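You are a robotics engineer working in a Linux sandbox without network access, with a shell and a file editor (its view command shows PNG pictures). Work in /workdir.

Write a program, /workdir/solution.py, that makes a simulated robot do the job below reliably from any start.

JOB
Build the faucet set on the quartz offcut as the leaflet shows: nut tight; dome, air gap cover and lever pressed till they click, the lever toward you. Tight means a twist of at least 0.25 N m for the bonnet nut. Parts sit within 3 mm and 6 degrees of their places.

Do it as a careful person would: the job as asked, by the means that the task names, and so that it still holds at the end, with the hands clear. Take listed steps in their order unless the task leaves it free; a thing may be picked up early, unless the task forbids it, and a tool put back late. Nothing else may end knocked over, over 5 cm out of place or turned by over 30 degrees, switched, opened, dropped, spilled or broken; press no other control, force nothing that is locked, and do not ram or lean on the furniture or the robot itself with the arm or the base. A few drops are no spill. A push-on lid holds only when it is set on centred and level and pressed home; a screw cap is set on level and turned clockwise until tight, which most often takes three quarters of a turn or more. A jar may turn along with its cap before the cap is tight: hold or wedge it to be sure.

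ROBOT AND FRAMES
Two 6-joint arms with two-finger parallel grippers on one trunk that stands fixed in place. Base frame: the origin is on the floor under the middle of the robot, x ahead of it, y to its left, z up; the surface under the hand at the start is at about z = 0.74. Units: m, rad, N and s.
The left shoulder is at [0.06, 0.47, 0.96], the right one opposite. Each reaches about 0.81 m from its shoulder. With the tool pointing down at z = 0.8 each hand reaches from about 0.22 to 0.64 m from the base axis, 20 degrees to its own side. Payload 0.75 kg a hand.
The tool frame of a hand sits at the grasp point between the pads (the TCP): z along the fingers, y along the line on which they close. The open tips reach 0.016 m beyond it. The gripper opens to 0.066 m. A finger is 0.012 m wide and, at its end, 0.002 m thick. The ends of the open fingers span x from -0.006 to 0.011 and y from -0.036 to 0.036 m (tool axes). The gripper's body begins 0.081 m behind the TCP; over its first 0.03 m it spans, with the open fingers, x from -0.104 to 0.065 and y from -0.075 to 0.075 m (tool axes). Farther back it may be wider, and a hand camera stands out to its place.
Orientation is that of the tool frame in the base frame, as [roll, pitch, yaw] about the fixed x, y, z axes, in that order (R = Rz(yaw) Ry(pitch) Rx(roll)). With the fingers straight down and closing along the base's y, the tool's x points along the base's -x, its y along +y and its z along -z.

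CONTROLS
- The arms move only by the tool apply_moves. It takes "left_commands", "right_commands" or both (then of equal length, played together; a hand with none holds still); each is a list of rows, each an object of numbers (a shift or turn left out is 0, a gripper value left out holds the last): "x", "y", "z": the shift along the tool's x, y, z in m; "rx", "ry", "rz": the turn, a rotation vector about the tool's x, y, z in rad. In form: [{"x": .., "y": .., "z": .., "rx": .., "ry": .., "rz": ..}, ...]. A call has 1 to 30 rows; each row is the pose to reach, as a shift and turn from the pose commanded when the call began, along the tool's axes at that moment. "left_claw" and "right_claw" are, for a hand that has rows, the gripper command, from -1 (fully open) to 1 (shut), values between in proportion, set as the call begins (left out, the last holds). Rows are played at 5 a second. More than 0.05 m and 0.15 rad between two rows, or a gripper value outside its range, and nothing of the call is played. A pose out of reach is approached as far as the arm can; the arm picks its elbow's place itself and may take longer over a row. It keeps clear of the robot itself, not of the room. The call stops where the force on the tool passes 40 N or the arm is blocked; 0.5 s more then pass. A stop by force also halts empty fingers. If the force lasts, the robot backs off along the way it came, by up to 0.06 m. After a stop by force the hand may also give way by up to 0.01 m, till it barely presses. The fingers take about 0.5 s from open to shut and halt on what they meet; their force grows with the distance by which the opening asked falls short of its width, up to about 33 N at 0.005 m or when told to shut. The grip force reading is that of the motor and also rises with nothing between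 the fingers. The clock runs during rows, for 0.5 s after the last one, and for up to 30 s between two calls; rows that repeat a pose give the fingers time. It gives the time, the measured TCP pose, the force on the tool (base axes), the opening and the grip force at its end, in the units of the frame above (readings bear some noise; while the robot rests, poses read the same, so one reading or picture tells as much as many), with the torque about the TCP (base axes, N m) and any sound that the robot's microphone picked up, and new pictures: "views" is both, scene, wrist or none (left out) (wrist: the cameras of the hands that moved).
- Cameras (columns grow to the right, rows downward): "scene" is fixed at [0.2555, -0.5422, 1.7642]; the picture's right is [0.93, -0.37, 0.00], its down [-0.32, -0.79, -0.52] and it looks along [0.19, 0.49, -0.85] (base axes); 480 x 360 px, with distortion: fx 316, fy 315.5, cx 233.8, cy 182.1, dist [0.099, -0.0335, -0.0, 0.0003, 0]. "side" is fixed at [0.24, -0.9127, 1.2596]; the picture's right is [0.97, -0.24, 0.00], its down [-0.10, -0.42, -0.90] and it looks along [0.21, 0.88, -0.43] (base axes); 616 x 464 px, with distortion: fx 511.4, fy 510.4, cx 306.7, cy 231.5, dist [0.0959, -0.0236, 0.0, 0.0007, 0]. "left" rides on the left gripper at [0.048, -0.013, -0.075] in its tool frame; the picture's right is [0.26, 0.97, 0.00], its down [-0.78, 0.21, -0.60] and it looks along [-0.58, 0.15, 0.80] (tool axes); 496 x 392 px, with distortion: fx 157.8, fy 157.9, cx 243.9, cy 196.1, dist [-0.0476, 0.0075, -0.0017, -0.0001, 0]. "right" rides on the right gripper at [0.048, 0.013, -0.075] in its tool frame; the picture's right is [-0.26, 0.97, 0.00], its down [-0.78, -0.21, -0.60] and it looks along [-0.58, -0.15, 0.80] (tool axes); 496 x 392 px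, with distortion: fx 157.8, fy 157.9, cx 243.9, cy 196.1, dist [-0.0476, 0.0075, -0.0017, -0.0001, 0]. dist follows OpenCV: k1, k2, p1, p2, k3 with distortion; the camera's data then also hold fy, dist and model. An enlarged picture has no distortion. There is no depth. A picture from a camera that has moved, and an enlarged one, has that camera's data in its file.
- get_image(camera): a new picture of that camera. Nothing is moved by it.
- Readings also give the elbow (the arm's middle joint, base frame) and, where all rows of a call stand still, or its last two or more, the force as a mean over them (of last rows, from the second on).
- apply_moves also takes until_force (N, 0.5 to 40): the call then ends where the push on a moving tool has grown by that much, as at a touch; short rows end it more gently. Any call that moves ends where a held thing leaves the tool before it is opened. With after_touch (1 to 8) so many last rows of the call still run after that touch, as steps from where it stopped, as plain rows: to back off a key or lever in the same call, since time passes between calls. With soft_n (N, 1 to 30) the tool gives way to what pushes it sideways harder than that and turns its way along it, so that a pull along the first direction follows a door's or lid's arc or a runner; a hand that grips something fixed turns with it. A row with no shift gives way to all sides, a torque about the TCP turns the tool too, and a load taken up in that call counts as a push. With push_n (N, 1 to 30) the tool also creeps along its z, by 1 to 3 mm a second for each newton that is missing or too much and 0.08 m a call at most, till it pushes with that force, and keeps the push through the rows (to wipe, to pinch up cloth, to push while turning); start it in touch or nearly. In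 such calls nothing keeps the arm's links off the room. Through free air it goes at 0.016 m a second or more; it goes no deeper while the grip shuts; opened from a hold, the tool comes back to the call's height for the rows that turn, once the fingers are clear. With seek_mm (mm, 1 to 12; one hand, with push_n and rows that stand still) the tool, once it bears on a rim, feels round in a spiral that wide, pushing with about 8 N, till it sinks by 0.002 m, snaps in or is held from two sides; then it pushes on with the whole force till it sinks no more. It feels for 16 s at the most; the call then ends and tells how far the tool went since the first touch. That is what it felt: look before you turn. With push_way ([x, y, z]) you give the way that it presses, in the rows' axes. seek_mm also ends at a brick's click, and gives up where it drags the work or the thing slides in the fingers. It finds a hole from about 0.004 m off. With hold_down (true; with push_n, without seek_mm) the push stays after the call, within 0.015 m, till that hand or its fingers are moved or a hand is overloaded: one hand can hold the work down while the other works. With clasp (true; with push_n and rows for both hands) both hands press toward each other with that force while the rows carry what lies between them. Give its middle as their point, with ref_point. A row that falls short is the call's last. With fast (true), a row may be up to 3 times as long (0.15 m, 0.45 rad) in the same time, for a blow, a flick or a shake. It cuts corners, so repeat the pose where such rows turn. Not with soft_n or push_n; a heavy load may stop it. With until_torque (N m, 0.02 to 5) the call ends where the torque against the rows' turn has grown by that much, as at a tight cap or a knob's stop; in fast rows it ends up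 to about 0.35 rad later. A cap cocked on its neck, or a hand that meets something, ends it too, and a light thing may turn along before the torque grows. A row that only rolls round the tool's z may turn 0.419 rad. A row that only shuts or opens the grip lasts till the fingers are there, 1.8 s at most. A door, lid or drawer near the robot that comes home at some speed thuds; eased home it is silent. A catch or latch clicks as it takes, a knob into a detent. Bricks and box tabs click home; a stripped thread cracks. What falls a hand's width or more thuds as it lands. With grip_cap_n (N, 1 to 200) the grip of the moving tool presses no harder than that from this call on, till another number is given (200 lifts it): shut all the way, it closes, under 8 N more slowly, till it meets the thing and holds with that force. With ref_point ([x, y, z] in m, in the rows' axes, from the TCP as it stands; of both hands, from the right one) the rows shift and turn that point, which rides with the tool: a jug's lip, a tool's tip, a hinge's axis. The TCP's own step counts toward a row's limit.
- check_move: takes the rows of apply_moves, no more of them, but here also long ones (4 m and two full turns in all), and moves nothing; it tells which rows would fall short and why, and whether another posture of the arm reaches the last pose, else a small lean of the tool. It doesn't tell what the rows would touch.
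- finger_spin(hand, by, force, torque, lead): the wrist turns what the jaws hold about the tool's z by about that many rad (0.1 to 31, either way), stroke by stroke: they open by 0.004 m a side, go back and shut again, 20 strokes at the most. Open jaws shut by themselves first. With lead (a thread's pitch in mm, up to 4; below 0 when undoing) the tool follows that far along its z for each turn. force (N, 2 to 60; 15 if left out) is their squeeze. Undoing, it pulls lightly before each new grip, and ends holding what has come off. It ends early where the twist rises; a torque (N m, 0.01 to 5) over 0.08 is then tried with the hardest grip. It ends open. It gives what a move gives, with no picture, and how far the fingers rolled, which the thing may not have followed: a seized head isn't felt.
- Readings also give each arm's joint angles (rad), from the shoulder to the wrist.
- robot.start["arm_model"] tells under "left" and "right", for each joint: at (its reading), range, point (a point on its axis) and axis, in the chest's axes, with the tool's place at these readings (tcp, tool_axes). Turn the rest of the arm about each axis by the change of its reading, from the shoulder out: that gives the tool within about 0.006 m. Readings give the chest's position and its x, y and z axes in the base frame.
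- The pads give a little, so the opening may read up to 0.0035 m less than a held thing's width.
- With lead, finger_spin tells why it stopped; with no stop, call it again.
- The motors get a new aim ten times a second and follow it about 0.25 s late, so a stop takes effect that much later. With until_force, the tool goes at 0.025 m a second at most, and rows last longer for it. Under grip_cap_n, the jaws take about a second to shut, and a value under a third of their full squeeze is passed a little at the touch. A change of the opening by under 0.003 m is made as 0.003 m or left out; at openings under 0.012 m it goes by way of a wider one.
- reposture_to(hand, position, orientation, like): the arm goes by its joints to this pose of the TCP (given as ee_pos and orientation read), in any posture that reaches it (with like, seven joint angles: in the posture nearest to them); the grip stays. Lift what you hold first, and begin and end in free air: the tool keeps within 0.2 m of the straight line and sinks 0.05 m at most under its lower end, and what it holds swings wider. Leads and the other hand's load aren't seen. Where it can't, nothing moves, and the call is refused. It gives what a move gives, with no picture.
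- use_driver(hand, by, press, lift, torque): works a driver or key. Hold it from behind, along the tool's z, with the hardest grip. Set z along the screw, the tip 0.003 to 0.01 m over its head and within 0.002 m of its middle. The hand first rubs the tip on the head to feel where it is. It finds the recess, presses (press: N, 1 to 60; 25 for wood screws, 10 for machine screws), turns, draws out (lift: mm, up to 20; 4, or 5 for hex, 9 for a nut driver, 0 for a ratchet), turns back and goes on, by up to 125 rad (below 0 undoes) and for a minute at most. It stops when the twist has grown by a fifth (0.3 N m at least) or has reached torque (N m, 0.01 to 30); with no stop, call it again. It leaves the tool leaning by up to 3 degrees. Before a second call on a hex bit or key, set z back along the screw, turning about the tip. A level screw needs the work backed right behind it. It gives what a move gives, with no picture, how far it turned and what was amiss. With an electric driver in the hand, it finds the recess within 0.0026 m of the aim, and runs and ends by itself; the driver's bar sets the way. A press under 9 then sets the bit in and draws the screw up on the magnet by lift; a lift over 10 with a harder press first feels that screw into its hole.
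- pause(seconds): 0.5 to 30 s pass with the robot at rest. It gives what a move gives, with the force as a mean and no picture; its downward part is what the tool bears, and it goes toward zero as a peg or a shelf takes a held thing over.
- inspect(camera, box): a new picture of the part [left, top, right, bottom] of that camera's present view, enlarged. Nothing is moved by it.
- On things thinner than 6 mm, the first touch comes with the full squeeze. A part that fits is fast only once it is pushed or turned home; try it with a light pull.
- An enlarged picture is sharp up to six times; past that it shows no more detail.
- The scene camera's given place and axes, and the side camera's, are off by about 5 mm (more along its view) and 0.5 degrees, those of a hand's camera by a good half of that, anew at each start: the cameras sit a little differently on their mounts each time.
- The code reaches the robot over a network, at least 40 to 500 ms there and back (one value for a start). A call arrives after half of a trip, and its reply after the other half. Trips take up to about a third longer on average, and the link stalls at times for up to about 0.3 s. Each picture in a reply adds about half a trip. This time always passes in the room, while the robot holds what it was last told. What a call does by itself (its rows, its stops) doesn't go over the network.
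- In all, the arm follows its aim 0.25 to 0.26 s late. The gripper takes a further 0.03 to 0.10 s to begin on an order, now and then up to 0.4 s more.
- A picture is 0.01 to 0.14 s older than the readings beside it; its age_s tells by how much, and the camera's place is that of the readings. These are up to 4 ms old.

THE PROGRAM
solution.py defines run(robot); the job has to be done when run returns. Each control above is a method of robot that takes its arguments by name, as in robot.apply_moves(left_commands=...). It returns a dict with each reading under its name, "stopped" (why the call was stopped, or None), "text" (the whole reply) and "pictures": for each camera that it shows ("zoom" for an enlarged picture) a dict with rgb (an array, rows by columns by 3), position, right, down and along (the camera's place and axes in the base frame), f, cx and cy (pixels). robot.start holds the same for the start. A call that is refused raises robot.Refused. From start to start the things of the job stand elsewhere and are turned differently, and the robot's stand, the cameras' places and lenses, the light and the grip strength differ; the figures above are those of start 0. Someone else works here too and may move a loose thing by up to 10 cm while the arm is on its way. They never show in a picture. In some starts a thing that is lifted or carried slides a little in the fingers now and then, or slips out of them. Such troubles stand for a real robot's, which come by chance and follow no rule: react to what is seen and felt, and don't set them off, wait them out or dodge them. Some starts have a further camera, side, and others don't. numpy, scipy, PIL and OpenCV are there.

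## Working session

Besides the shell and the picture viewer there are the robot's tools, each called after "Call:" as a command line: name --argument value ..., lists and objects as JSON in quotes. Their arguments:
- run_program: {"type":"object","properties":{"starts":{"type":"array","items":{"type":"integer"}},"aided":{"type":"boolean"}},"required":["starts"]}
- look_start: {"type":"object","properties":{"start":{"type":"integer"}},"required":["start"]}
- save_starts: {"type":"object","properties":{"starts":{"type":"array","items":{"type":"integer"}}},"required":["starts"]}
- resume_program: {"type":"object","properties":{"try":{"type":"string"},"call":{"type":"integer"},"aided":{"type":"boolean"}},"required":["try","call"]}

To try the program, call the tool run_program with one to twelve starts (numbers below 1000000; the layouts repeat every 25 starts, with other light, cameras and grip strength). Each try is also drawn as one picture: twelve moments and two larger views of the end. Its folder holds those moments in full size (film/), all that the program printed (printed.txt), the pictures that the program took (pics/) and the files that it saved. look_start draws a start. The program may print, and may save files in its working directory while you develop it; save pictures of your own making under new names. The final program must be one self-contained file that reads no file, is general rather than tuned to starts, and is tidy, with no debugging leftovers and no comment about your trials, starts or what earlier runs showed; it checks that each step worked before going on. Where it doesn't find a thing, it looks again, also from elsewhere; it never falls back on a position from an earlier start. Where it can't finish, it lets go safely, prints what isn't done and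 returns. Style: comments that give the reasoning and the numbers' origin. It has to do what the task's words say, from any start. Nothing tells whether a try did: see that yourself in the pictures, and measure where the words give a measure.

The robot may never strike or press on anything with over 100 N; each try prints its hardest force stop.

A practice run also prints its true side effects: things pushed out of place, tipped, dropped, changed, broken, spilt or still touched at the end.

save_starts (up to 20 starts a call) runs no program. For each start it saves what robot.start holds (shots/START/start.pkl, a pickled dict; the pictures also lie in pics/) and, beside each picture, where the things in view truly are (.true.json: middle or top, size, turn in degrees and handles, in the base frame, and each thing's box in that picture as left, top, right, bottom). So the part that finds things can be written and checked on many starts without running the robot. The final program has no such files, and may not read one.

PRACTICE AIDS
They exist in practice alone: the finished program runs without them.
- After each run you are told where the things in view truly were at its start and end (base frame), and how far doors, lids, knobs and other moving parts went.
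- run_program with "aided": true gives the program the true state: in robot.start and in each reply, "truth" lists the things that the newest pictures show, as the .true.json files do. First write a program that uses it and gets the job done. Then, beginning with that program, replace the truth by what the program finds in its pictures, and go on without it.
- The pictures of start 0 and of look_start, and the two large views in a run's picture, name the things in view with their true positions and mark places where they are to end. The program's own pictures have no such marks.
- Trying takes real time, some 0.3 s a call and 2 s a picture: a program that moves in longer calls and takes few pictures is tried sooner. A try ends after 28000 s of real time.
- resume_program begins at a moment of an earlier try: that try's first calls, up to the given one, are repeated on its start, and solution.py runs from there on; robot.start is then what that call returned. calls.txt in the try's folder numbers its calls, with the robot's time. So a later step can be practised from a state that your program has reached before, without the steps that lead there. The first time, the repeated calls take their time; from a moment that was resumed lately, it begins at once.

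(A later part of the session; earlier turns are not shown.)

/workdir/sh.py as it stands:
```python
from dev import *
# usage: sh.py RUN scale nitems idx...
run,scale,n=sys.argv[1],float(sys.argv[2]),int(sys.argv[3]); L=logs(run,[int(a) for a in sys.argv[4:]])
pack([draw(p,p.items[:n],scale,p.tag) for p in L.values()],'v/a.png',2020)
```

```bash
cd /workdir; cat src/h_eyes.py src/f_search.py
```

```text
# ----------------------------------------------------------------------------
# Looking: for the slab, for loose parts, and at a part in or under the hand
# ----------------------------------------------------------------------------

# Places to look at, on one side of the slab (mm); together they take in the
# board and the table round it. The second set lies between the first.
SURVEYS = [(-150, 130), (-150, 380), (120, 400), (130, 190)], [(-200, 20), (-200, 280), (-40, 500), (10, 270), (200, 330)]
# Edge support is 0.36 or more for a right pose of the slab, and 0.32 at most for a wrong one.
SUPPORTED = 0.33
# The evidence for a part in view is 3 to 35, and mostly under 2.5 where there is none.
PLAIN = 2.5


class Eyes(Workplace):
    @staticmethod
    def slab_in(picture, guesses, reach):
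        """The best fit of the slab near the guesses: support, pose, information."""
        fits = []
        for T in guesses:
            T, information = fit([picture], SLAB, picture.align(SLAB, T, reach), doubt(0.02, 0.08), (6, 4, 2, 1.2))
            support, count = picture.support(SLAB, T)
            fits.append((support * ramp(count, 0, 300), T, information))       # a mere corner proves nothing
        return max(fits, key=lambda f: f[0])

    @staticmethod
    def misviews(picture, T):
        """Before calibration the camera may be rolled by 6 degrees, and 20 mm too near or far."""
        along = picture.T[:3, 2]
        return [moved(T, depth * along, roll * along) for roll in (0, -0.05, 0.05, -0.1, 0.1) for depth in (0, -0.02, 0.02)]

    def find_slab(self, arm):
        """Looks over the table for the brass body with the slab's outline round it."""
        for y in 0, -0.2, 0.2:
            arm.assume(pose([0.55, y, 0.74 - TABLE_TOP * MM]))       # the table is at 0.74 m
            self.travel(arm, next(self.viewpoints(arm, 0 * Z, (0.45, 0.38))))
            picture = arm.look(0 * Z, 0.26)
            _, _, sizes, middles = cv2.connectedComponentsWithStats((picture.colours[BRASS] > 0.5).astype(np.uint8))
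            places = picture.at_height(middles[1 + np.argsort(-sizes[1:, cv2.CC_STAT_AREA])], 0.04) - 0.04 * Z
            for place in places[norm(places) < 0.25][:4]:
                support, T, information = self.slab_in(picture, self.misviews(picture, pose(place)), 20)
                note("find slab", picture, [(SLAB, T)], support=support, off=difference(T, IDENTITY) * 1000)
                if support > SUPPORTED:
                    arm.learn(picture, T, information)
                    return
        raise Trouble("the quartz offcut isn't to be seen")

    def calibrate(self, arm):
        """Ties the arm's readings to the slab, by pictures from postures far apart."""
        choices = np.array(list(self.viewpoints(arm, 0.02 * Z, (0.24, 0.32, 0.4))))
        choices = choices[arm.tool(choices)[:, 2, 3] > 0.11]
        q, visited = choices[0], []
        for _ in range(10):
            self.travel(arm, q)
            picture = arm.look(0.02 * Z, 0.15)
            guesses = self.misviews(picture, IDENTITY)
            support, T, information = self.slab_in(picture, *((guesses, 50) if len(arm.sightings) < 4 else (guesses[:3], 14)))
            note("calibrate", picture, [(SLAB, T)], support=support, off=difference(T, IDENTITY) * 1000)
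            if support > SUPPORTED:
                arm.learn(picture, T, information)
            if len(arm.sightings) == 7:
                return
            visited.append(q)
            q = choices[norm((choices[:, None] - visited) * [2, 2, 1, 1, 1, 0.5]).min(1).argmax()]
        raise Trouble(f"the {arm.side} camera doesn't make out the slab")

    def views(self, point, radius, distances, slants=(0, 20, 40)):
        """Pictures of a point from ever new directions, the steepest first."""
        for arm in sorted(self.arms, key=lambda arm: norm(arm.base[:3, 3] - point) + 0.08 * arm.parked):
            choices = np.array(list(self.viewpoints(arm, point, distances, slants))).reshape(-1, 6)
            ways = unit(arm.camera(choices)[:, :3, 3] - point)
            merit, novelty = 0.3 * ways[:, 2] - np.linspace(0, 0.1, len(ways)), np.full(len(ways), 0.6)
            while len(ways) and novelty.max() > 0.15:
                k = np.argmax(merit + novelty)
                self.travel(arm, choices[k], WIDEST)
                yield arm.look(point, radius)
                novelty = np.minimum(novelty, angle_between(ways, ways[k]))

    def identify(self, pictures, sought, on_slab=False):
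        """Updates the poses of the parts sought from pictures, beside the slab or on it. Returns those not found."""
        if not pictures:
            return sought
        known = [(POSTS if on_slab else SLAB, IDENTITY)] + [(p.shape, p.T) for p in self.parts if p.T is not None and p not in sought]
        for picture in pictures:
            picture.scene = picture.scene[:1] + known
            picture.claim(picture.scene)
        if len(self.leaflet) > 1:
            self.leaflet = [(LEAFLET, leaflet_place(pictures))]
        for picture in pictures:
            picture.claim(self.leaflet)
            picture.scene += self.leaflet + [(STANDS, IDENTITY)]
        missing, shapes = list(sought), [p.shape for p in sought]
        # Either kind of ring passes for the other unless both are tried.
        if any(ring in shapes for ring in RINGS):
            shapes += {p.shape for p in self.parts if p.shape in RINGS and p.shape not in shapes and not p.mounted}
        for shape, T in recognise(pictures, shapes, [(p.shape, p.T) for p in sought if p.T is not None], on_slab):
            matches = [p for p in missing if p.shape is shape]
            if matches:
                part = min(matches, key=lambda p: 1 if p.T is None else norm((p.T - T)[:3, 3]))
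                part.T, part.sure = T, unmistakable(pictures, shape, T)
                missing.remove(part)
            if not missing:
                break
        for picture in pictures: note("identify", picture, [(p.shape, p.T) for p in sought if p not in missing], missing=[p.name for p in missing])
        return missing

    def survey(self):
        """Looks all over the board for the loose parts. Those not found have no pose afterward."""
        missing = [part for part in self.parts if not part.mounted]
        for places in SURVEYS:
            sides = (1, -1) if self.arms[1].parked else (-1, 1)
            points = [np.array([x, side * y, -45]) * MM for side in sides for x, y in places]
            missing = self.identify([p for point in points for p in islice(self.views(point, 0.16, (0.4, 0.34)), 2)], missing)
            for part in missing:
                part.T = None
            if not missing:
                return

    def locate(self, part):
        """Finds a loose part's exact pose: where it was, else round there, else anywhere
        on the board and the table. One that has fallen may also be on the slab, or on its post."""
        def closely():
            views, on_slab = self.views(part.middle, part.shape.radius + 0.04, (0.26, 0.32)), floor(part.middle) == 0
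            if self.identify(list(islice(views, 2)), [part], on_slab):
                return False
            # The cartridge's key may face away, and the cover's vents don't show from straight above.
            for _ in range(3):
                if not part.sure:
                    self.identify(list(islice(views, 1)), [part], on_slab)
            return True

        if part.T is not None:
            if closely():
                return
            near = [p for p in self.parts if not p.mounted and (p.T is None or norm(p.middle - part.middle) < 0.1)]
            pictures = list(islice(self.views(part.middle, 0.13 + part.shape.radius, (0.4, 0.34)), 2))
            if part not in self.identify(pictures, near) and closely():
                return
        self.survey()
        for y in -0.06, 0.06:
            if part.T is None:
                self.identify(list(islice(self.views(y * Y, 0.1, (0.28, 0.34)), 3)), [part], on_slab=True)
        if part.T is None:
            part.T = part.seat
            self.measure(part)
        else:
            closely()

    def sight(self, arm, part, spread):
        """Refines a resting part's pose from just above it. Returns how far off it was."""
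        # From there, the pump on its flange shows too few edges to better what was measured from the sides.
        if part.shape is PUMP and part.on_post(part.T):
            return 0
        middle = part.middle
        picture = arm.look(middle, part.shape.radius + 4 * spread)
        picture.scene += self.scene(part)
        prior = doubt_about(pose(middle), part.T, [spread, spread, 1.5 * MM], [0.03, 0.03, 0.06])
        T, evidence = hunt([picture], part.shape, part.T, prior, orbit(part.T, middle, fanned(0.05, 0.15, 9)[:, None] * Z),
                           (4 * spread, 4 * spread, 1.5 * MM))
        note("sight " + part.name, picture, [(part.shape, T), (part.shape, part.T)], ev=evidence, like=likeness([picture], part.shape, T), off=difference(T, part.T) * 1000)
        if evidence < PLAIN or likeness([picture], part.shape, T) < 0.65:
            raise Trouble(f"the {part.name} isn't where it was")
        part.T = T
        return norm(part.middle - middle)

    def sight_held(self, picture=None):
        """Refines the held part's pose in the hand, in which it may have slid or swung."""
        part, arm = self.held, self.holder
        self.check_grip(arm, part, self.grasp)
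        picture = picture or arm.look(apply(arm.tool() @ self.hold, part.shape.middle), part.shape.radius + 0.015)
        picture.scene += self.scene(part)
        tool = arm.tool()
        expected, pinch = tool @ self.hold, tool @ pose(PINCH)
        # The fingers centre a part; it is freest to turn about the line on which they close.
        prior = doubt_about(pinch, expected, [1.5 * MM, 0.8 * MM, 1.5 * MM], [0.02, 0.03, 0.02])
        poses = orbit(expected, pinch[:3, 3], fanned(0.06, 0.9, 41)[:, None] * tool[:3, 1])
        T, evidence = hunt([picture], part.shape, expected, prior, poses, (10 * MM, 3 * MM, 10 * MM), tool[:3, :3])
        note("held " + part.name, picture, [(part.shape, T), (part.shape, expected)], ev=evidence, off=difference(inverse(tool) @ T, self.hold) * 1000, w=arm.width * 1000)
        self.hold = inverse(tool) @ T

    @staticmethod
    def check_grip(arm, part, grasp):
        # The pads give by up to 3.5 mm; a narrower grip has caught only a rim.
        if not -3.9 * MM < arm.width - grasp.width < 3 * MM:
            raise Trouble(f"the {part.name} isn't properly between the fingers")

    def anchor(self, picture, part, T):
        """Ties a picture of a part at T to the slab in it.

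        The slab is loose and may have slid, and the calibration leaves about
        1 mm. So the frame is moved, level, to where the part's seat seems to be.
        """
        built = Assembly(SLAB, [(p.shape, p.T) for p in self.parts if p.mounted and p is not part])
        hand, tool = picture.scene[0]
        picture.scene = [(hand, tool), (part.shape, T)]
        slab, evidence = hunt([picture], built, IDENTITY, doubt([MM, MM, 0.7 * MM], [0.003, 0.003, 0.004]),
                              pose(R=spin(Z, fanned(0.02, 0.15, 9))), (20 * MM, 20 * MM, 0), loyalty=1)
        note("seat " + part.name, picture, [(SLAB, slab), (part.shape, T)], ev=evidence, slab=difference(slab, IDENTITY) * 1000)
        picture.T = inverse(slab) @ picture.T
        picture.scene = [(hand, inverse(slab) @ tool)] + built.members
        entry = np.r_[part.seat[:2, 3], part.entry]
        level = pose((apply(slab, entry) - entry) * [1, 1, 0]) @ orbit(IDENTITY, entry, rotvec(slab) * Z)
        for arm in self.arms:
            arm.reframe(level)
        for other in self.parts:
            if other.T is not None and not other.on_post(other.T):
                other.T = inverse(level) @ other.T
        return picture

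    def sight_entry(self):
        """Looks at the held part and its seat together."""
        part, arm = self.held, self.holder
        picture = arm.look((arm.tool() @ self.hold)[:3, 3], np.clip(2 * part.shape.radius, 0.065, 0.11))
        self.sight_held(picture)
        self.anchor(picture, part, arm.tool() @ self.hold)

    def measure(self, part, pictures=None):
        """Finds how high a part is on its post and how it is turned, from the
        pictures given or from two sides. A loose one that isn't there has no pose afterward."""
        if pictures is None:
            radius = part.shape.radius + 0.04
            pictures = islice(self.views(part.middle, radius, 0.16 + radius * np.array([0.5, 1]), (35, 55)), 2)
        pictures = [self.anchor(picture, part, part.T) for picture in pictures]
        low, high = part.seat[2, 3] - 0.008, part.entry + 0.005
        turns = bearing(part.T[:3, 0]) + (fanned(0.15, 1.5, 49) if part.facing else np.zeros(1))
        expected = pose(np.r_[part.seat[:2, 3], part.T[2, 3]], spin(Z, bearing(part.T[:3, 0])))
        poses = pose(np.r_[part.seat[:2, 3], (low + high) / 2], spin(Z, turns))
        T, evidence = hunt(pictures, part.shape, expected, doubt([0.7 * MM, 0.7 * MM, 2 * MM], [0.02, 0.02, 0.06]), poses,
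                           (0, 0, (high - low) / 2))
        if part.shape is PUMP:
            T = nozzle_turned(pictures, T)
        for picture in pictures: note("mounted " + part.name, picture, [(part.shape, T)], ev=evidence, like=likeness(pictures, part.shape, T), T=difference(T, pose(part.seat[:3, 3] * [1, 1, 0])) * [1000, 1000, 1000, 1 / DEG, 1 / DEG, 1 / DEG])
        # The post's own edges may pass for a part's, but not its colours. Likeness is 1.1 or more for a
        # part that is there; 0.7 or more for chrome, which mirrors what is round it.
        if evidence < PLAIN or likeness(pictures, part.shape, T) < (0.5 if part.shape.chrome.any() else 0.9):
            part.T = part.T if part.mounted else None
            raise Trouble(f"the {part.name} isn't to be seen")
        part.T = T


# ----------------------------------------------------------------------------
# Finding parts: every way a part can rest is tried at every pixel of its
# colour, and the best tries are fitted and weighed against each other
# ----------------------------------------------------------------------------

Find = namedtuple("Find", "shape T views like evidence")
SAMPLES = 40
# Directions spread evenly over the sphere, some 16 degrees apart.
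HEIGHTS = np.linspace(-1, 1, 162)
DIRECTIONS = spin(Z, 2.39996 * np.arange(162))[..., 0] * np.sqrt(1 - HEIGHTS ** 2)[:, None] + HEIGHTS[:, None] * Z


@lru_cache(maxsize=None)
def template(shape, direction):
    """Even samples of what shows from one of DIRECTIONS: of the edges (place,
    direction) and of the skin (place, normal, colour, whether it is chrome)."""
    def drawn(weights):
        return np.searchsorted(np.cumsum(weights), (np.arange(SAMPLES) + 0.5) / SAMPLES * weights.sum())

    way = DIRECTIONS[direction]
    camera = Camera(pose(shape.middle + 0.35 * way, rot(swing(Z, -way))), 1, (10, 10), (20, 20))
    *_, weights, edges = camera.contour(shape, IDENTITY, 150)
    skin, _, facing = camera.surface(shape, IDENTITY)
    skin = skin[drawn(facing)]
    return np.column_stack([shape.edges[edges[drawn(weights)], :6], shape.skin[skin, :6], shape.colours[skin],
                            shape.chrome[skin]]).astype(np.float32)


@lru_cache(maxsize=None)
def stances(shape):
    """The turns in which a shape may rest, a few mm apart at its ends."""
    leaning = [rot(t * DEG * unit([-66, 0, 74])) for t in range(-60, 61, 30)]
    turns, step = {
        # On its stands or on the socket and the nozzle, either of which may be off the board; or on its side.
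        SPOUT: ([rot(-t * DEG * Y) for t in (0, 14, 20)] + [rot(t * DEG * X) for t in (90, -90)], 3),
        LEVER: ([rot(t * DEG * X) for t in (0, 90, -90, 180)], 5),
        # Upright in its holder, on either side, or propped on the ends of its tube and nozzle.
        PUMP: ([np.eye(3)] + [rot(t * DEG * X) for t in (95, -95, 116, -116)] + [rot(-45 * DEG * Y) @ R for R in leaning], 7.5),
        CARTRIDGE: ([np.eye(3), rot(90 * DEG * Y)], 10),
        COVER: ([np.eye(3), rot(90 * DEG * Y)], 10),
    }.get(shape, ([np.eye(3), rot(21 * DEG * Y)], 30))      # flat, or across the board's edge
    R = np.concatenate([spin(Z, np.arange(0, 360, step) * DEG) @ turn for turn in turns])
    if shape not in (SPOUT, LEVER, PUMP):
        R = R[np.unique(R[..., 2].round(3) + 0.0, axis=0, return_index=True)[1]]
    return R, (R[:, 2] @ shape.hull.T).min(1)


def dropped(shape, T):
    """T raised or lowered till the shape just touches the top under it."""
    points = apply(T, shape.hull)
    return raised(T, (floor(points) - points[:, 2]).max())


def scan(picture, shapes, on_slab, tile=40, margin=280):
    """Likely poses of the shapes in one picture: (score, shape, pose, picture, pixel)."""
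    # Layers for the templates to be laid on: edges in 8 directions, the colours, and an empty one.
    layers = np.pad(np.vstack([picture.layers * picture.free, picture.colours]), ((0, 1), (margin, margin), (margin, margin)))
    strides = np.array([1, layers.shape[2], layers[0].size])
    stride = int(np.clip(2.6 * MM * picture.f / (picture.eye[2] - BOARD_TOP * MM), 2, 6))
    level, found = 0.005 if on_slab else -0.04, []
    for shape in shapes:
        R, lowest = stances(shape)
        colour, each = np.bincount(shape.colours).argmax(), np.arange(len(R))
        spots = np.argwhere(picture.colours[colour, ::stride, ::stride].T > 0.6) * stride
        places = picture.at_height(spots, level)
        spots = spots[floor(places) == 0 if on_slab else np.all(np.abs(places[:, :2] - [0.02, 0]) < [0.36, 0.62], 1)]
        for corner in np.unique(spots // tile, axis=0):
            # Within a tile the view changes too little to matter.
            pixels = spots[np.all(spots // tile == corner, 1)]
            if len(pixels) < 4:
                continue
            middle = pixels.mean(0)
            ray = unit(picture.rays(middle))
            table = np.array([template(shape, k) for k in (-ray @ R @ DIRECTIONS.T).argmax(1)])
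            edges, along, skin, normals = (table[..., k:k + 3] @ R.swapaxes(1, 2) for k in (0, 3, 6, 9))
            shown = ~((table[..., 13] > 0) & mirrors_wood(normals, ray))
            # The sample that is laid on the pixel: one of the right colour that faces the camera.
            anchors = skin[each, (shown * (table[..., 12] == colour) * (1 - normals @ ray + normals[..., 2])).argmax(1)]
            heights = anchors[:, 2] - lowest + floor(picture.at_height(middle, level))
            origins = (picture.at_height(middle, heights) - anchors)[:, None]
            at = picture.project(origins + edges)
            turn = bearing(picture.project(origins + edges + 1e-3 * along) - at) / np.pi * 8 + 4
            layer = np.hstack([turn.round() % 8, np.where(shown, 8 + table[..., 12], len(layers) - 1)])
            at = np.clip(np.hstack([at, picture.project(origins + skin)]) - middle, -margin, margin - 1)
            index = (np.dstack([at.round(), layer]) @ strides).astype(int)
            weights = np.repeat(np.column_stack([np.full(len(R), 2.5 / SAMPLES), 1 / (shown.sum(1) + 3)]), SAMPLES, 1)
            scores = np.array([(layers.take(index + k) * weights).sum(1) for k in (pixels + margin) @ strides[:2]]).T
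            for k in np.argsort(-scores.max(1))[:4]:
                pixel = pixels[scores[k].argmax()]
                T = dropped(shape, pose(picture.at_height(pixel, heights[k]) - anchors[k], R[k]))
                T = pose(picture.at_height(pixel, T[2, 3] + anchors[k, 2]) - anchors[k], R[k])
                found.append((scores[k].max(), shape, T, picture, pixel))
    return found


def likeness(pictures, shape, T):
    """How well pictures bear out a pose, edges and colours counting for 1 each.
    A mere corner of a part in view isn't believed."""
    support, count = np.array([picture.support(shape, T) for picture in pictures]).T
    area, agreed = sum(picture.colouring(shape, T).sum(1) for picture in pictures)
    return support @ count / (count.sum() + 20) + agreed / (area + 30 * MM * MM)


def alike(shape, A, B):
    """Whether two poses are about the same."""
    axes = [0, 2] if shape in (SPOUT, LEVER, PUMP) else [2]
    return norm(apply(A, shape.middle) - apply(B, shape.middle)) < 12 * MM and norm((A - B)[:3, axes].T).max() < 0.3


def rested(shape, T):
    """T set exactly upright or level where a flat top leaves it no other way
    to be, and how far the pose may then be doubted."""
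    points = apply(T, shape.hull)
    levels = floor(points[points[:, 2] < points[:, 2].min() + 6 * MM])
    tilt = np.arccos(np.clip(T[2, 2], -1, 1))
    exact = np.round(tilt / (np.pi / 2)) * np.pi / 2
    middle = apply(T, shape.middle)
    for place in RING_PEGS * MM:
        if shape in RINGS and tilt < 25 * DEG and norm((middle - place)[:2]) < 8 * MM:
            return pose(np.r_[middle[:2], place[2]]), doubt([0.003, 0.003, 0.0007], 0.015)
    if shape in (SPOUT, PUMP) or np.ptp(levels) > 0 or abs(tilt - exact) > 14 * DEG or (shape is LEVER and exact):
        return T, doubt_about(pose(middle), T, [0.005, 0.005, 0.003], [0.06, 0.06, 0.1])
    T = orbit(T, middle, (exact - tilt) * unit(np.cross(Z, T[:3, 2])))
    bare = levels[0] - 12 * MM < points[:, 2].min() < levels[0] + 12 * MM and norm((STANDS.cloud - middle)[:, :2]).min() > 0.015
    T = dropped(shape, T) if bare else T
    turns = [0.015, 0.015, 0.1] if exact != np.pi / 2 else [0.015, 0.1, 0.1]
    frame = pose(middle, spin(Z, bearing(T[:3, 2]) + np.pi / 2))
    return T, doubt_about(frame, T, [0.005, 0.005, 0.001 if bare else 0.003], turns)


def key_shown(pictures, T):
    """How much of the cartridge's red key is in sight at the pose T, and how much of that is red (mm^2)."""
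    return sum(picture.colouring(CARTRIDGE, T)[:, RED] for picture in pictures) / MM ** 2


def keyed(pictures, T):
    """The cartridge's pose T, turned about its axis to match the red key and the square stem."""
    def merit(turn):
        U = T @ pose(R=spin(Z, turn))
        support = sum(picture.support(CARTRIDGE, U)[0] for picture in pictures)
        return key_shown(pictures, U) @ [-1, 2.5] + 100 * support - 0.1 * abs(turn)

    return T @ pose(R=spin(Z, max(np.arange(-180, 180, 10) * DEG, key=merit)))


def vents_shown(pictures, T):
    """How many more of the air gap cover's twelve vents show at the pose T than end over end.

    Its outline is much the same either way, but the vents are thin lines 9 to
    21 mm from its mouth. Glints make lines too; those run on past the middle.
    """
    normals = spin(Z, np.arange(360) * DEG)[..., 0]
    heights = np.array([15, 26, 52 - 15])[:, None] + np.linspace(-3, 3, 5)
    wall = apply(T, (22.5 * normals + heights[..., None, None] * Z) * MM)
    count = 0
    for picture in pictures:
        pixels = picture.project(wall)
        seen = (np.sum(unit(picture.eye - wall) * (normals @ T[:3, :3].T), -1) > 0.25) & picture.inside(pixels)
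        seen &= unhidden(picture.eye, wall.reshape(-1, 3), picture.scene).reshape(seen.shape)
        tones = np.log(sample(picture.rgb, pixels) + 12.0).mean(1)
        lines = np.sqrt(np.maximum(np.sum((tones - np.roll(tones, 3, 1)) * (tones - np.roll(tones, -3, 1)), -1), 0))
        lines = ramp(lines[::2] - lines[1], 0.02, 0.15) * seen.all((0, 1))
        count += np.subtract(*lines.reshape(2, 12, 30).sum(1).max(1))
    return count


def unmistakable(pictures, shape, T):
    """Whether the pictures show the marks that tell the pose T from others with the same outline."""
    if shape is CARTRIDGE:
        return key_shown(pictures, T)[1] > 10
    # A close view from the side shows three to five vents.
    return shape is not COVER or vents_shown(pictures, T) > 1.5


def nozzle_turned(pictures, T):
    """The upright pump's pose T, turned to where its nozzle shows.

    The thin chrome tube has hardly any outline, but its reflections run along
    it as stripes. So each way is scored by the share of the pictures' slopes
    that stay the same along it: 1 or more for the nozzle, under 0.7 elsewhere.
    """
    turns = np.arange(-180, 180, 0.5) * DEG
    lines = apply(T, np.linspace((-16, 0, 83.8), (-57, 0, 82.1), 30) * MM @ spin(Z, turns).swapaxes(1, 2))
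    score = np.zeros(len(turns))
    for picture in pictures:
        aside = unit(np.cross(lines[:, -1:] - lines[:, :1], lines - picture.eye))
        pixels = picture.project(lines[:, :, None] + np.linspace(-3, 3, 9)[:, None] * MM * aside[:, :, None])
        seen = unhidden(picture.eye, lines.reshape(-1, 3), picture.scene).reshape(len(turns), -1, 1) & picture.inside(pixels)
        dx, dy = (sample(slope[..., 0], pixels) * SLOPE_UNIT * seen for slope in picture.slopes)
        along = unit(pixels[:, -1:] - pixels[:, :1])
        across = dx * along[..., 1] - dy * along[..., 0]
        score += (across.mean(1) ** 2).mean(1) / ((dx ** 2 + dy ** 2).mean((1, 2)) + 0.01 ** 2)
    return T @ pose(R=spin(Z, turns[score.argmax()])) if score.max() > 0.7 else T


def recognise(pictures, shapes, guesses=(), on_slab=False):
    """Yields (shape, pose) for those of the shapes that are found. The surest
    goes first, and claims its pixels from the rest."""
    def judged(shape, T, views):
        return Find(shape, T, views, likeness(views, shape, T), sum(p.evidence(shape, T, np.zeros((1, 3)))[0] for p in views))

    def outdone(f):
        # A bit of a part, or of a larger one, may well look very much like the part.
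        return any(g.shape is f.shape or norm(apply(f.T, f.shape.middle) - apply(g.T, g.shape.middle)) < g.shape.radius
                   for g in fitted if g.evidence > 1.8 * abs(f.evidence))

    shapes, tried, fitted = list(shapes), [], []
    guesses = list(guesses) + [(ring, pose(place * MM)) for ring in RINGS for place in RING_PEGS] + [(LEVER, pose(LEVER_PEG * MM))]
    tries = sorted((t for picture in pictures for t in scan(picture, set(shapes), on_slab)), key=lambda t: -t[0])
    tries = [(9, shape, T, None, (0, 0)) for shape, T in guesses] + tries
    while shapes:
        for score, shape, T, picture, (u, v) in tries:
            middle = pose(apply(T, shape.middle))
            views = [p for p in pictures if p.inside(p.project(middle[:3, 3]), -2 * p.f * shape.radius)]
            if (score > 0.6 and shape in shapes and views and (picture is None or picture.free[v, u])
                    and sum(f.shape is shape for f in fitted) < 6 + 2 * (shape in RINGS)
                    and not any(other is shape and alike(shape, T, U) for other, U in tried)):
                prior = doubt_about(middle, T, [0.01, 0.01, 0.005], [0.15, 0.15, 0.2])
                U = fit([picture], shape, T, prior, (4, 2.5, 1.5))[0] if picture else T
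                U = fit(views, shape, U, prior, (6, 4, 2), T)[0]
                U = fit(views, shape, *rested(shape, U), (3, 2, 1.2))[0]
                tried += [(shape, T), (shape, U)]
                fitted.append(judged(shape, U, views))
        # Right fits have a likeness of 0.85 to 1.6, and nearly all wrong ones less than 0.8.
        # The quartz is grey and full of edges, though: on it, only a plain outline tells.
        fitted = [f for f in fitted if f.like > 0.8 and f.evidence > (3.5 * len(f.views) if on_slab else 1)]
        if not fitted:
            return
        shape, T, views, like, evidence = max((f for f in fitted if not outdone(f)), key=lambda f: f.like + 0.15 * np.log(max(f.evidence, 1)))
        if shape is CARTRIDGE:
            T = fit(views, shape, *rested(shape, keyed(views, T)), (3, 2, 1.2))[0]
        if shape is COVER and vents_shown(views, T) < 0:
            T = fit(views, shape, *rested(shape, T @ orbit(IDENTITY, shape.middle, np.pi * X)), (6, 4, 2, 1.2))[0]
        note("   found", shape=SHAPES[id(shape)], like=like, ev=evidence, next=[round(f.like, 2) for f in fitted if f.shape is shape and not alike(shape, T, f.T)], T=np.r_[apply(T, shape.middle) * 1000, np.arccos(T[2, 2]) / DEG, bearing(T[:3, 0]) / DEG])
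        yield shape, T
        shapes.remove(shape)
        for picture in views:
            picture.claim([(shape, T)])
            picture.scene.append((shape, T))
        fitted = [judged(*f[:3]) if norm((f.T - T)[:3, 3]) < 0.25 else f for f in fitted
                  if f.shape in shapes and not alike(shape, T, f.T)]


def leaflet_place(pictures):
    """The leaflet's pose: where along the board its lower part shows no wood."""
    sheet = np.array([(190 + 0.56 * h, y, h - 67) for h in (10, 30, 50, 70) for y in range(-208, 209, 4)]) * MM
    shifts = np.arange(-300, 301, 2)[:, None] * MM * Y
    score = -norm(shifts)
    for picture in pictures:
        pixels = picture.project(sheet + shifts[:, None])
        u, v = np.moveaxis(np.clip(pixels, 0, picture.size - 1).astype(int), -1, 0)
        score = score + ((picture.colours[GREY, v, u] - 0.4) * (picture.free[v, u] & picture.inside(pixels))).sum(1)
    return pose(shifts[score.argmax()])
```

```bash
cd /workdir; python sh.py 029_start292 0.9 0 94 95 138 139 140 141 142 143 144 145; cat src/f_parts.py
```

```text
# ----------------------------------------------------------------------------
# The parts: where they go and how they can be held
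# ----------------------------------------------------------------------------

YAWS = np.arange(-165, 181, 15) * DEG
TILTS = np.array([-45, -30, -15, 0, 12, 22, 30, 37, 44, 51, 58, 70, 90, 110]) * DEG
SPOUT_FROM_ABOVE = cKDTree(SPOUT.cloud[:, :2])
TIP_CORNERS = np.array([(x, 0, FINGER_CUTS[0][0]) for x in FINGER_CUTS[0][1]]) * MM

# A way to hold a part: the tool's pose in the part's frame, the spot between
# the fingers that is put on the part, the widths shut and open, a cost, whether
# it is firm enough to fit the part with, and how far a finger under an overhang
# (the pump's nozzle) has to be drawn back before the open hand can rise.
Grasp = namedtuple("Grasp", "pose pad width opening cost firm back")
# A round stretch of a part that the fingers can close on.
Band = namedtuple("Band", "centre axis radius")


def floor(points):
    """The height of the slab, the board or the table under each point. There is room under the slab, too."""
    x, y, z = np.moveaxis(points, -1, 0) / MM
    on_board = (x > BOARD_X[0]) & (x < BOARD_X[1]) & (y > BOARD_Y[0]) & (y < BOARD_Y[1])
    on_slab = (np.abs(x) < SLAB_X) & (np.abs(y) < SLAB_Y) & (z > -15)
    return np.where(on_slab, 0, np.where(on_board, BOARD_TOP, TABLE_TOP)) * MM


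def raised(T, height):
    return moved(T, np.asarray(height)[..., None] * Z)


def overreach(poses):
    """How high a part has to be let go for the fingertips to stay 1 mm above its seat."""
    lowest = (poses[..., 2, :3] @ TIP_CORNERS.T).min(-1) + poses[..., 2, 3]
    return np.where(lowest < -0.1 * MM, MM - lowest, 0)


def band(centre, axis, radius):
    return Band(np.array(centre) * MM, unit(axis), radius * MM)


def upward(R, up=Z):
    """The way up along which fingers with the axes R leave a part without rubbing on it."""
    return unit(up - (up @ R[:3, 1]) * R[:3, 1])


def grasps_on(shape, band, R, pad, cost, firm=True, spare=16, up=Z):
    """The grasp with the tool's axes R on a band, as a list: empty if the hand,
    open or shut, would touch another bit of the part."""
    G, width = pose(band.centre - R @ pad, R), round(2 * band.radius / MM)
    opening = min(width + spare, round(WIDEST / MM))
    rest = shape.cloud[norm(np.cross(shape.cloud - band.centre, band.axis)) > band.radius + 0.8 * MM]
    room = min(gap(palm(1).solids + palm(-1).solids, G, shape.cloud, 6 * MM),
               *(gap(fingers(w).solids, G, rest, 6 * MM) for w in (width, opening)))
    shadow = (rest[::3] - np.arange(8, 70, 8)[:, None, None] * MM * upward(R, up)).reshape(-1, 3)
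    for back in np.arange(0, 50, 10) * MM if room > 1.5 * MM else ():
        if gap(fingers(opening).solids, G @ pose(-back * Z), shadow, 6 * MM) > 0.8 * room:
            return [Grasp(G, pad, 2 * band.radius, opening * MM, cost + 1 - room / (6 * MM), firm, back)]
    return []


class Part:
    """A loose part. Lengths are given in mm.

    seat: its origin's place in the finished set.
    entry, clear: the heights of its origin at which it meets what it fits on,
        and at which it passes over everything there.
    holds: bands round its axis, as (height, radius, how far the fingertips may
        reach below the part's bottom).
    limbs: further bands, good enough to carry or turn it by.
    facing: "keyed" if it goes on one way round only, "swivels" if it can be
        turned afterward; a round part has none.
    press: the push (N) that the hand gives it before letting go.
    top: for a part that clicks, its top's height and the opening with which
        both fingertips land on that top.
    weight, centre: about what it weighs (N), and where.
    """

    def __init__(self, name, shape, seat, entry, holds, clear=None, limbs=(), facing=None, press=4, top=None, weight=0,
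                 centre=(0, 0, 0)):
        self.name, self.shape, self.facing, self.press = name, shape, facing, press
        self.seat, self.entry, self.clear = pose(np.array(seat) * MM), entry * MM, (clear or entry) * MM
        self.weight, self.centre = weight, np.array(centre) * MM
        self.bands = [band((0, 0, height), Z, radius) for height, radius, _ in holds] + list(limbs)
        # Its pose; whether that is certain; whether it has clicked or is tight; whether it is finished.
        self.T, self.sure, self.fast, self.mounted = None, False, False, False

        self.grasps = []
        for hold, (height, _, under) in zip(self.bands, holds):
            for tilt in TILTS:
                # The grip's middle lies between the fingertip's lowest corner
                # and the pad's middle, as far up as the room below allows.
                corner = TIP_CORNERS[0] + ramp(tilt, -0.1, 0.1) * (TIP_CORNERS[1] - TIP_CORNERS[0])
                depth = (corner - PAD) @ [np.sin(tilt), 0, np.cos(tilt)]
                share = min(1, (height + under) * MM / max(depth, 1e-6))
                for R in pointing(YAWS, tilt):
                    self.grasps += grasps_on(shape, hold, R, corner + share * (PAD - corner), 0.6 * (1 - share) + 0.4 * (tilt < 0))
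        # Once mounted, the spout and the lever are best turned by their far ends.
        self.handles = [grasp for yaw in (0, np.pi) for R in pointing(yaw, TILTS) if shape in (SPOUT, LEVER)
                        for grasp in grasps_on(shape, limbs[-1], R, PAD, -0.5, spare=24)]
        self.handles = [grasp for grasp in self.grasps + self.handles if not grasp.back]
        self.presses = [grasp for tilt in TILTS[5:10] for R in pointing(YAWS, tilt) if top
                        for grasp in grasps_on(shape, band((0, 0, top[0] + 4), Z, top[1] / 2), R, TIP_CORNERS[1], 0, spare=0)]

    @property
    def middle(self):
        return apply(self.T, self.shape.middle)

    @property
    def lift(self):
        """How far it has to rise to be off any stand that it may be on."""
        if self.on_post(self.T):
            return max(self.clear + 12 * MM - self.T[2, 3], 0.01)
        return 0.05 if self.shape is SPOUT else 0.03

    def on_post(self, T):
        """Whether, at the pose T, it is upright over its seat."""
        return norm((T - self.seat)[:2, 3]) < 8 * MM and T[2, 2] > np.cos(20 * DEG) and T[2, 3] > self.seat[2, 3] - 0.012

    def overhung(self, T):
        """Whether, at the pose T, it lies under the mounted spout, or too near that for a finger."""
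        return self.shape is not SPOUT and SPOUT_FROM_ABOVE.query(apply(T, self.shape.hull)[:, :2])[0].min() < 20 * MM

    def misturn(self, yaw):
        """How far it has to be turned back from a yaw. The pump's nozzle can't swing past the faucet."""
        return wrap(yaw - np.pi / 2) + np.pi / 2 if self.shape is PUMP else yaw

    def rests(self):
        """The ways it stands or lies by itself on a flat top: poses over the origin."""
        turns = {SPOUT: [rot(-15.2 * DEG * Y)], PUMP: [rot(side * 98 * DEG * X) for side in (1, -1)]}.get(self.shape, [np.eye(3)])
        # One that has toppled may also stay on its side, with the tip of its tube or handle on the top.
        if self.shape in (CARTRIDGE, COVER) and self.T[2, 2] < 0.5:
            turns.append(rot(swing(self.T[:3, 2], spin(Z, bearing(self.T[:3, 2])) @ X)) @ self.T[:3, :3])
        if self.shape in (SPOUT, LEVER) and self.T[2, 2] < 0.5:
            turns += [rot(-6 * DEG * Y) @ rot(side * 90 * DEG * X) for side in (1, -1)]
        return [pose(-np.r_[(R @ self.shape.middle)[:2], (self.shape.hull @ R[2]).min()], R) for R in turns]


def kit():
    """The parts in the leaflet's order."""
    thin = [(2, 27, 4), (2, 27, 0)]
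    tube = [band((x, 0, 11.1 - 0.37 * x), (1, 0, -0.37), 10) for x in (-55, -68, -82, -145)]
    handle = [band((x, 0, 15.5 - 0.16 * x), (1, 0, -0.16), 8.1) for x in (-35, -55, -75)]
    return [
        Part("base ring", BASE_RING, (0, 0, 0), 76, [(4, 29, 3), (4, 29, -0.5)]),
        Part("lower bearing ring", BEARING_RING, (0, 0, 9.8), 76, thin),
        Part("spout", SPOUT, (0, 0, 13.8), 76, [(45, 27, 0)], limbs=tube, facing="swivels", press=15, weight=2,
             centre=(-65, 0, 38)),
        Part("upper bearing ring", BEARING_RING, (0, 0, 61.8), 76, thin),
        Part("cartridge", CARTRIDGE, (0, 0, 51), 76, [(49, 12.45, 0), (28, 17.35, 0)], facing="keyed", press=12,
             limbs=[band((0, 0, 7), Z, 17.35)], weight=0.4, centre=(0, 0, 28)),
        Part("nut", NUT, (0, 0, 74), 86, [(16, 26.35, 0)], clear=124),
        Part("dome", DOME, (0, 0, 90.5), 106, [(6, 26.2, -1)], clear=124, press=24, top=(14, 33)),
        Part("lever", LEVER, (0, 0, 105), 124, [(16, 19.5, -2)], limbs=handle, facing="keyed", press=24, top=(24.6, 16),
             weight=0.8, centre=(-18, 0, 17)),
        Part("air gap cover", COVER, (0, SIDE, 1.5), 42, [(40, 22.5, 0), (30, 22.5, 0)], press=24, top=(52, 16),
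             limbs=[band((0, 0, 18), Z, 22.5)], weight=0.5, centre=(0, 0, 30)),
        Part("soap pump", PUMP, (0, -SIDE, -30.5), 14, [(84, 12.9, 0), (55, 12.9, 0)], limbs=[band((0, 0, 35), Z, 5.6)],
             facing="swivels", press=10, weight=0.5, centre=(-3, 0, 62))]
```

View /workdir/v/a.png

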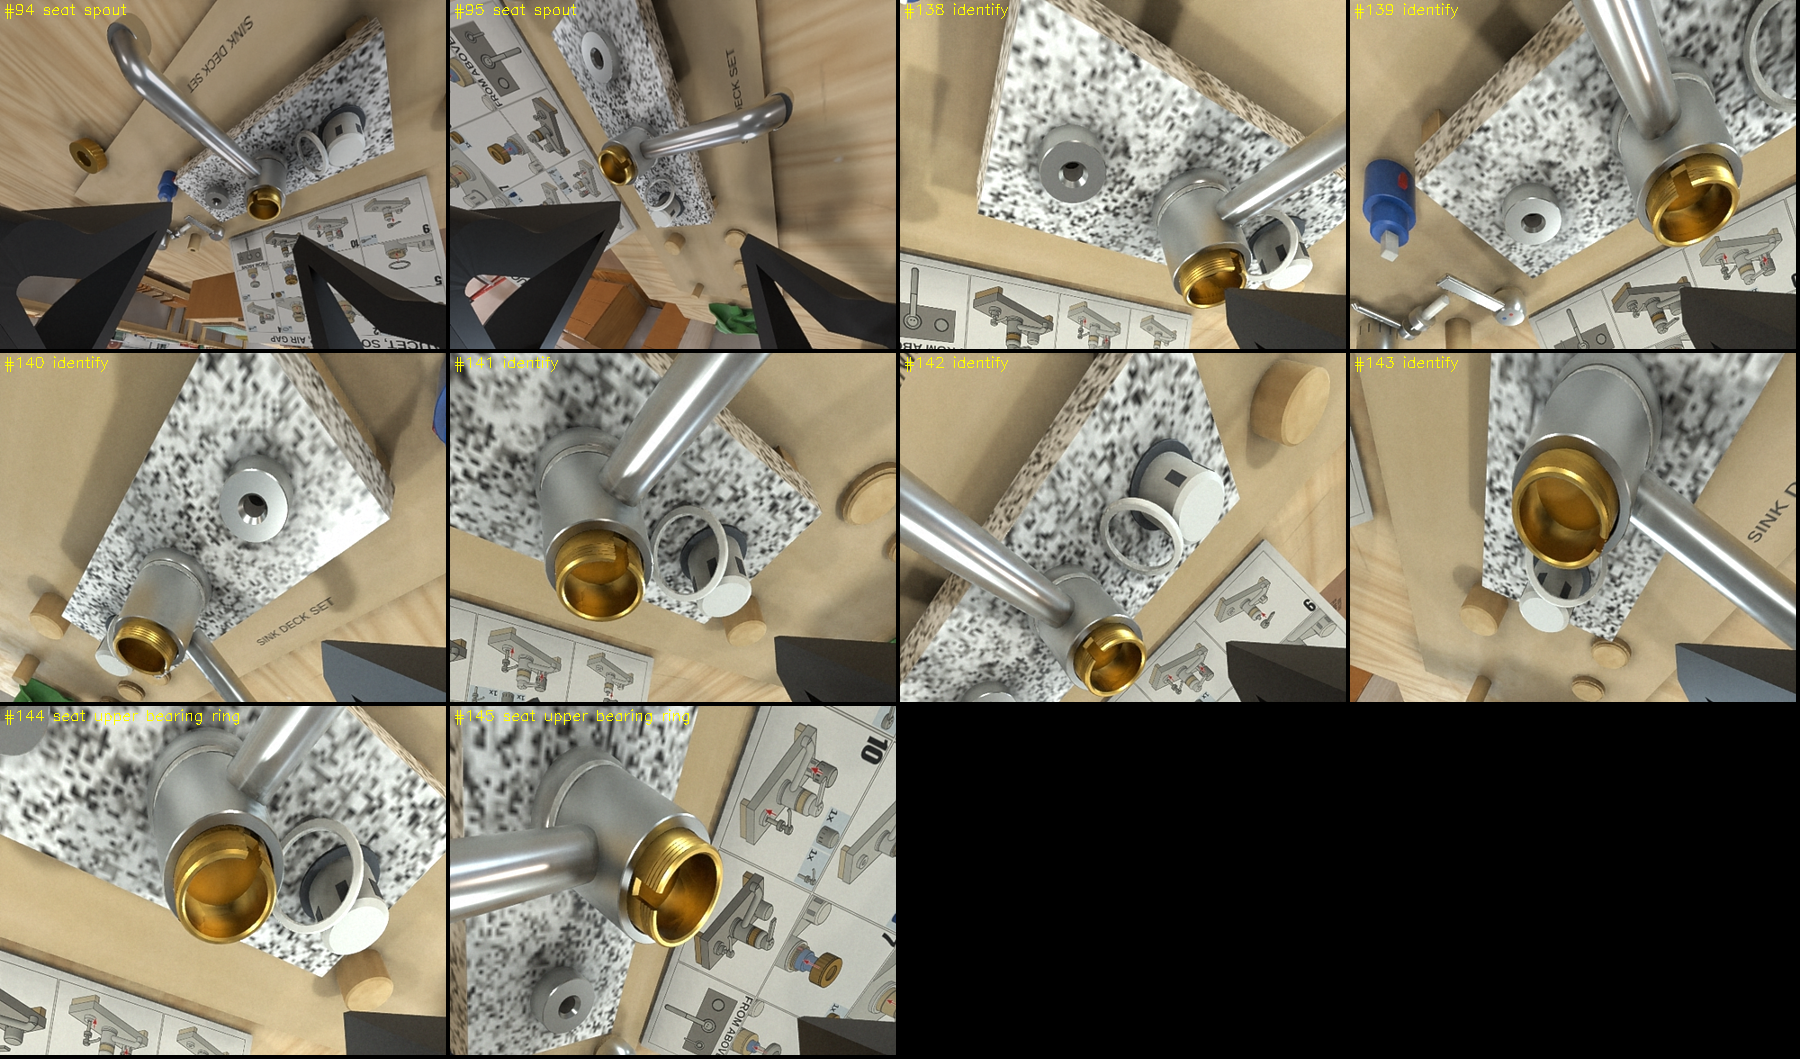

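```bash
cd /workdir; f(){ echo "== $1"; awk -F'[][]' -v a=$2 -v b=$3 '$2>=a && $2<=b' runs/029_start$1/notes.txt | grep -v "identify" | cut -c1-190; }; f 275 172 186; f 280 188 202; f 298 146 160; f 288 636 662; f 295 625 640; f 292 150 170; f 289 622 640
```

```text
== 275
[172] down z=56.76 off=[ 1.3  0.7  4.9 -4.2 -4.2  5.9] F=[ 13.7 -13.1  -0.1]
[173] #67 held spout ev=12.93 off=[  0.6  -1.4   1.3  22.7 -70.5 -21.2] w=50.40
[173] #68 seat spout ev=11.38 slab=[-0.2 -0.1 -0.7  1.2 -1.8  2.4]
[179] wiggled stalls=1 before=59.79 after=56.21
[180] down z=45.52 off=[ 0.9  0.2  9.6 -8.9 -0.3  6.6] F=[10.9 -9.9  2.7]
[181] TROUBLE what=the spout isn't properly between the fingers
[184] #69 held spout ev=14.05 off=[  1.7  -0.4   0.3  -4.2 -52.8 -14.9] w=48.70
[184]    plan legs=[(left  33 34 [-205.00 130.00] 90 0.00 3.60) (left  46 44 [0.00 0.00] 29 0.60 1.50)]
[186] #70 held spout ev=13.41 off=[ -0.1  -0.2  -0.6   2.4 -10.6  -0.4] w=48.70
== 280
[188] #71 sight spout ev=13.38 like=1.24 off=[ 0.8  1.4 -0.9  8.9  4.9  5.9]
[190] #72 sight spout ev=14.14 like=1.23 off=[-0.3 -0.   0.3 -1.6 -0.6 -2.8]
[196] at grasp off=[ 0.7  1.  -0.  -3.6 -1.9  3.9]
[197] gripped width=50.00 wanted=54.00 force=33.20
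[197] TROUBLE what=the spout isn't properly between the fingers
== 298
[147] #61 sight spout ev=13.83 like=1.30 off=[-0.2 -0.2 -0.   0.8 -0.4  1. ]
[153] at grasp off=[ 0.7 -0.9 -0.  -4.7 -3.3 -3.5]
[154] gripped width=50.00 wanted=54.00 force=32.80
[154] TROUBLE what=the spout isn't properly between the fingers
== 288
[636] #213 sight soap pump ev=6.18 like=1.13 off=[ 2.4 -0.7 -8.5 34.6 76.8 -8.1]
[638] #214 sight soap pump ev=7.06 like=1.11 off=[  3.3   1.4   1.2  21.4 -33.9  20. ]
[641] at grasp off=[ 0.8 -0.4  1.2  2.8 -3.1 -2.7]
[642] gripped width=22.60 wanted=25.80 force=32.70
[644] #215 held soap pump ev=7.72 off=[ 2.2 -4.  -3.1 44.  32.2  5.4] w=22.60
[644]    plan legs=[(right  49 14 [0.00 -95.00] 0 0.00 0.20)]
[646] TROUBLE what=the soap pump isn't properly between the fingers
[649] #216 held soap pump ev=3.62 off=[ -2.3  -2.4 -10.5  -6.   26.    3.7] w=20.30
[649]    plan legs=[(right  14 15 [0.00 -95.00] 14 0.00 0.90)]
[651] #217 held soap pump ev=2.93 off=[  0.6  -0.2  -0.3  21.9  38.  -21.9] w=20.30
[651] #218 seat soap pump ev=7.21 slab=[ 0.1  0.5 -0.4  1.2 -0.5 -0.4]
[652] settled off=[ 0.3  0.8  0.9  3.5  2.  -1.5]
[653] down z=14.00 off=[  3.3   1.3   6.3  11.2 -17.6  -4.4] F=[ 7.4  5.5 11.1]
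[654] #219 held soap pump ev=4.12 off=[ 17.    3.6  -4.  -26.6 170.4  11.7] w=19.50
[654] #220 seat soap pump ev=8.40 slab=[ 0.4 -0.3 -0.3  1.  -0.1 -3.8]
[654] TROUBLE what=the soap pump has shifted in the fingers
[657] #221 held soap pump ev=3.12 off=[-0.5 -0.4  0.7 10.   3.3  2.5] w=19.50
[659] #222 held soap pump ev=4.31 off=[ 4.7 -1.1 -2.6  5.3 37.2  5.2] w=19.50
[661] put off=[ 0.2  0.9  5.6 -2.6 -5.3  4.4]
[662] put off=[  0.6   1.6   5.3   3.7 -10.2  -1.2]
== 295
[627] #204 sight lever ev=8.87 like=1.12 off=[ -1.   -6.4  -3.7 -85.6  71.8 -46.5]
[629] #205 sight lever ev=11.46 like=1.21 off=[  0.9  -2.    1.   31.6 -34.2   9. ]
[632] at grasp off=[ 1.   0.   0.5  2.9 -4.1 -0.2]
[633] gripped width=35.80 wanted=39.00 force=33.30
[635] #206 held lever ev=11.94 off=[ -3.6   1.9   3.5 -25.1  -6.   55.4] w=35.60
[635]    plan legs=[(right  40 36 [0.00 0.00] 0 0.00 0.90)]
[637] #207 held lever ev=12.47 off=[  6.5  -1.3  -8.8  35.8   0.2 -23. ] w=35.50
[637] #208 seat lever ev=8.56 slab=[ 0.4 -0.2 -0.4  0.3  1.3 -2.2]
[637] TROUBLE what=the lever has shifted in the fingers
[640] #209 held lever ev=11.62 off=[ 0.  -0.   0.1 -1.7  1.5 -0.5] w=35.50
[640]    plan legs=[(right  36 36 [0.00 0.00] 0 0.00 1.80)]
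== 292
[151] #63 sight spout ev=11.71 like=1.29 off=[-0.1  0.2  0.1  3.2  1.6  0.7]
[153] at grasp off=[-0.7  0.  -0.2  6.1 -2.1 -3.1]
[154] gripped width=52.40 wanted=54.00 force=32.90
[155]    -> stopped=stopped in row 9 (left hand): the held thing left the tool; the commanded pose is now the measured one heard=None
[155] TROUBLE what=stopped in row 9 (left hand): the held thing left the tool; the commanded pose is now the measured one
[162]    found shape=SPOUT like=1.19 ev=18.44 next=[] T=[ 118.7  332.8  -37.2   21.5 -141.8]
[162]    plan legs=[(left  54 44 [0.00 0.00] -119 1.90 2.70)]
[162]    plan legs=[(left  54 44 [0.00 0.00] -119 1.90 2.70)]
[166] #66 sight spout ev=8.22 like=1.42 off=[ 0.5 -1.5 -0.3  7.1 -4.7 32.4]
[168] #67 sight spout ev=10.63 like=1.47 off=[ 0.3  0.5  0.2  2.8 -3.3  2.8]
[170] at grasp off=[ 0.3  0.1  1.4  0.9  2.4 -0.8]
== 289
[624] at grasp off=[ 0.6  0.1  0.4  1.1  1.  -1.3]
[625] gripped width=42.50 wanted=45.00 force=32.50
[626]    -> stopped=stopped in row 6 (right hand): the held thing left the tool; the commanded pose is now the measured one heard=None
[626] TROUBLE what=stopped in row 6 (right hand): the held thing left the tool; the commanded pose is now the measured one
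[631] #206 seat spout ev=11.48 slab=[ 0.5  1.2 -0.2  0.5  0.3 -1.7]
[633] #207 seat spout ev=10.95 slab=[0.1 0.3 0.4 0.5 0.9 3.2]
[633] #208 mounted spout ev=9.70 like=1.17 T=[ 1.9 -0.9 12.8 -0.6 -1.4 -2.2]
[633] #209 mounted spout ev=9.70 like=1.17 T=[ 1.9 -0.9 12.8 -0.6 -1.4 -2.2]
[633] swivel arm=left turn=2.24
[637] #210 sight spout ev=4.46 like=1.13 off=[-0.2  0.7  0.2 25.   5.8 -2.1]
[639] #211 sight spout ev=5.29 like=1.15 off=[-0.1 -0.1  2.3 -1.3 -7.4 -0.4]
```

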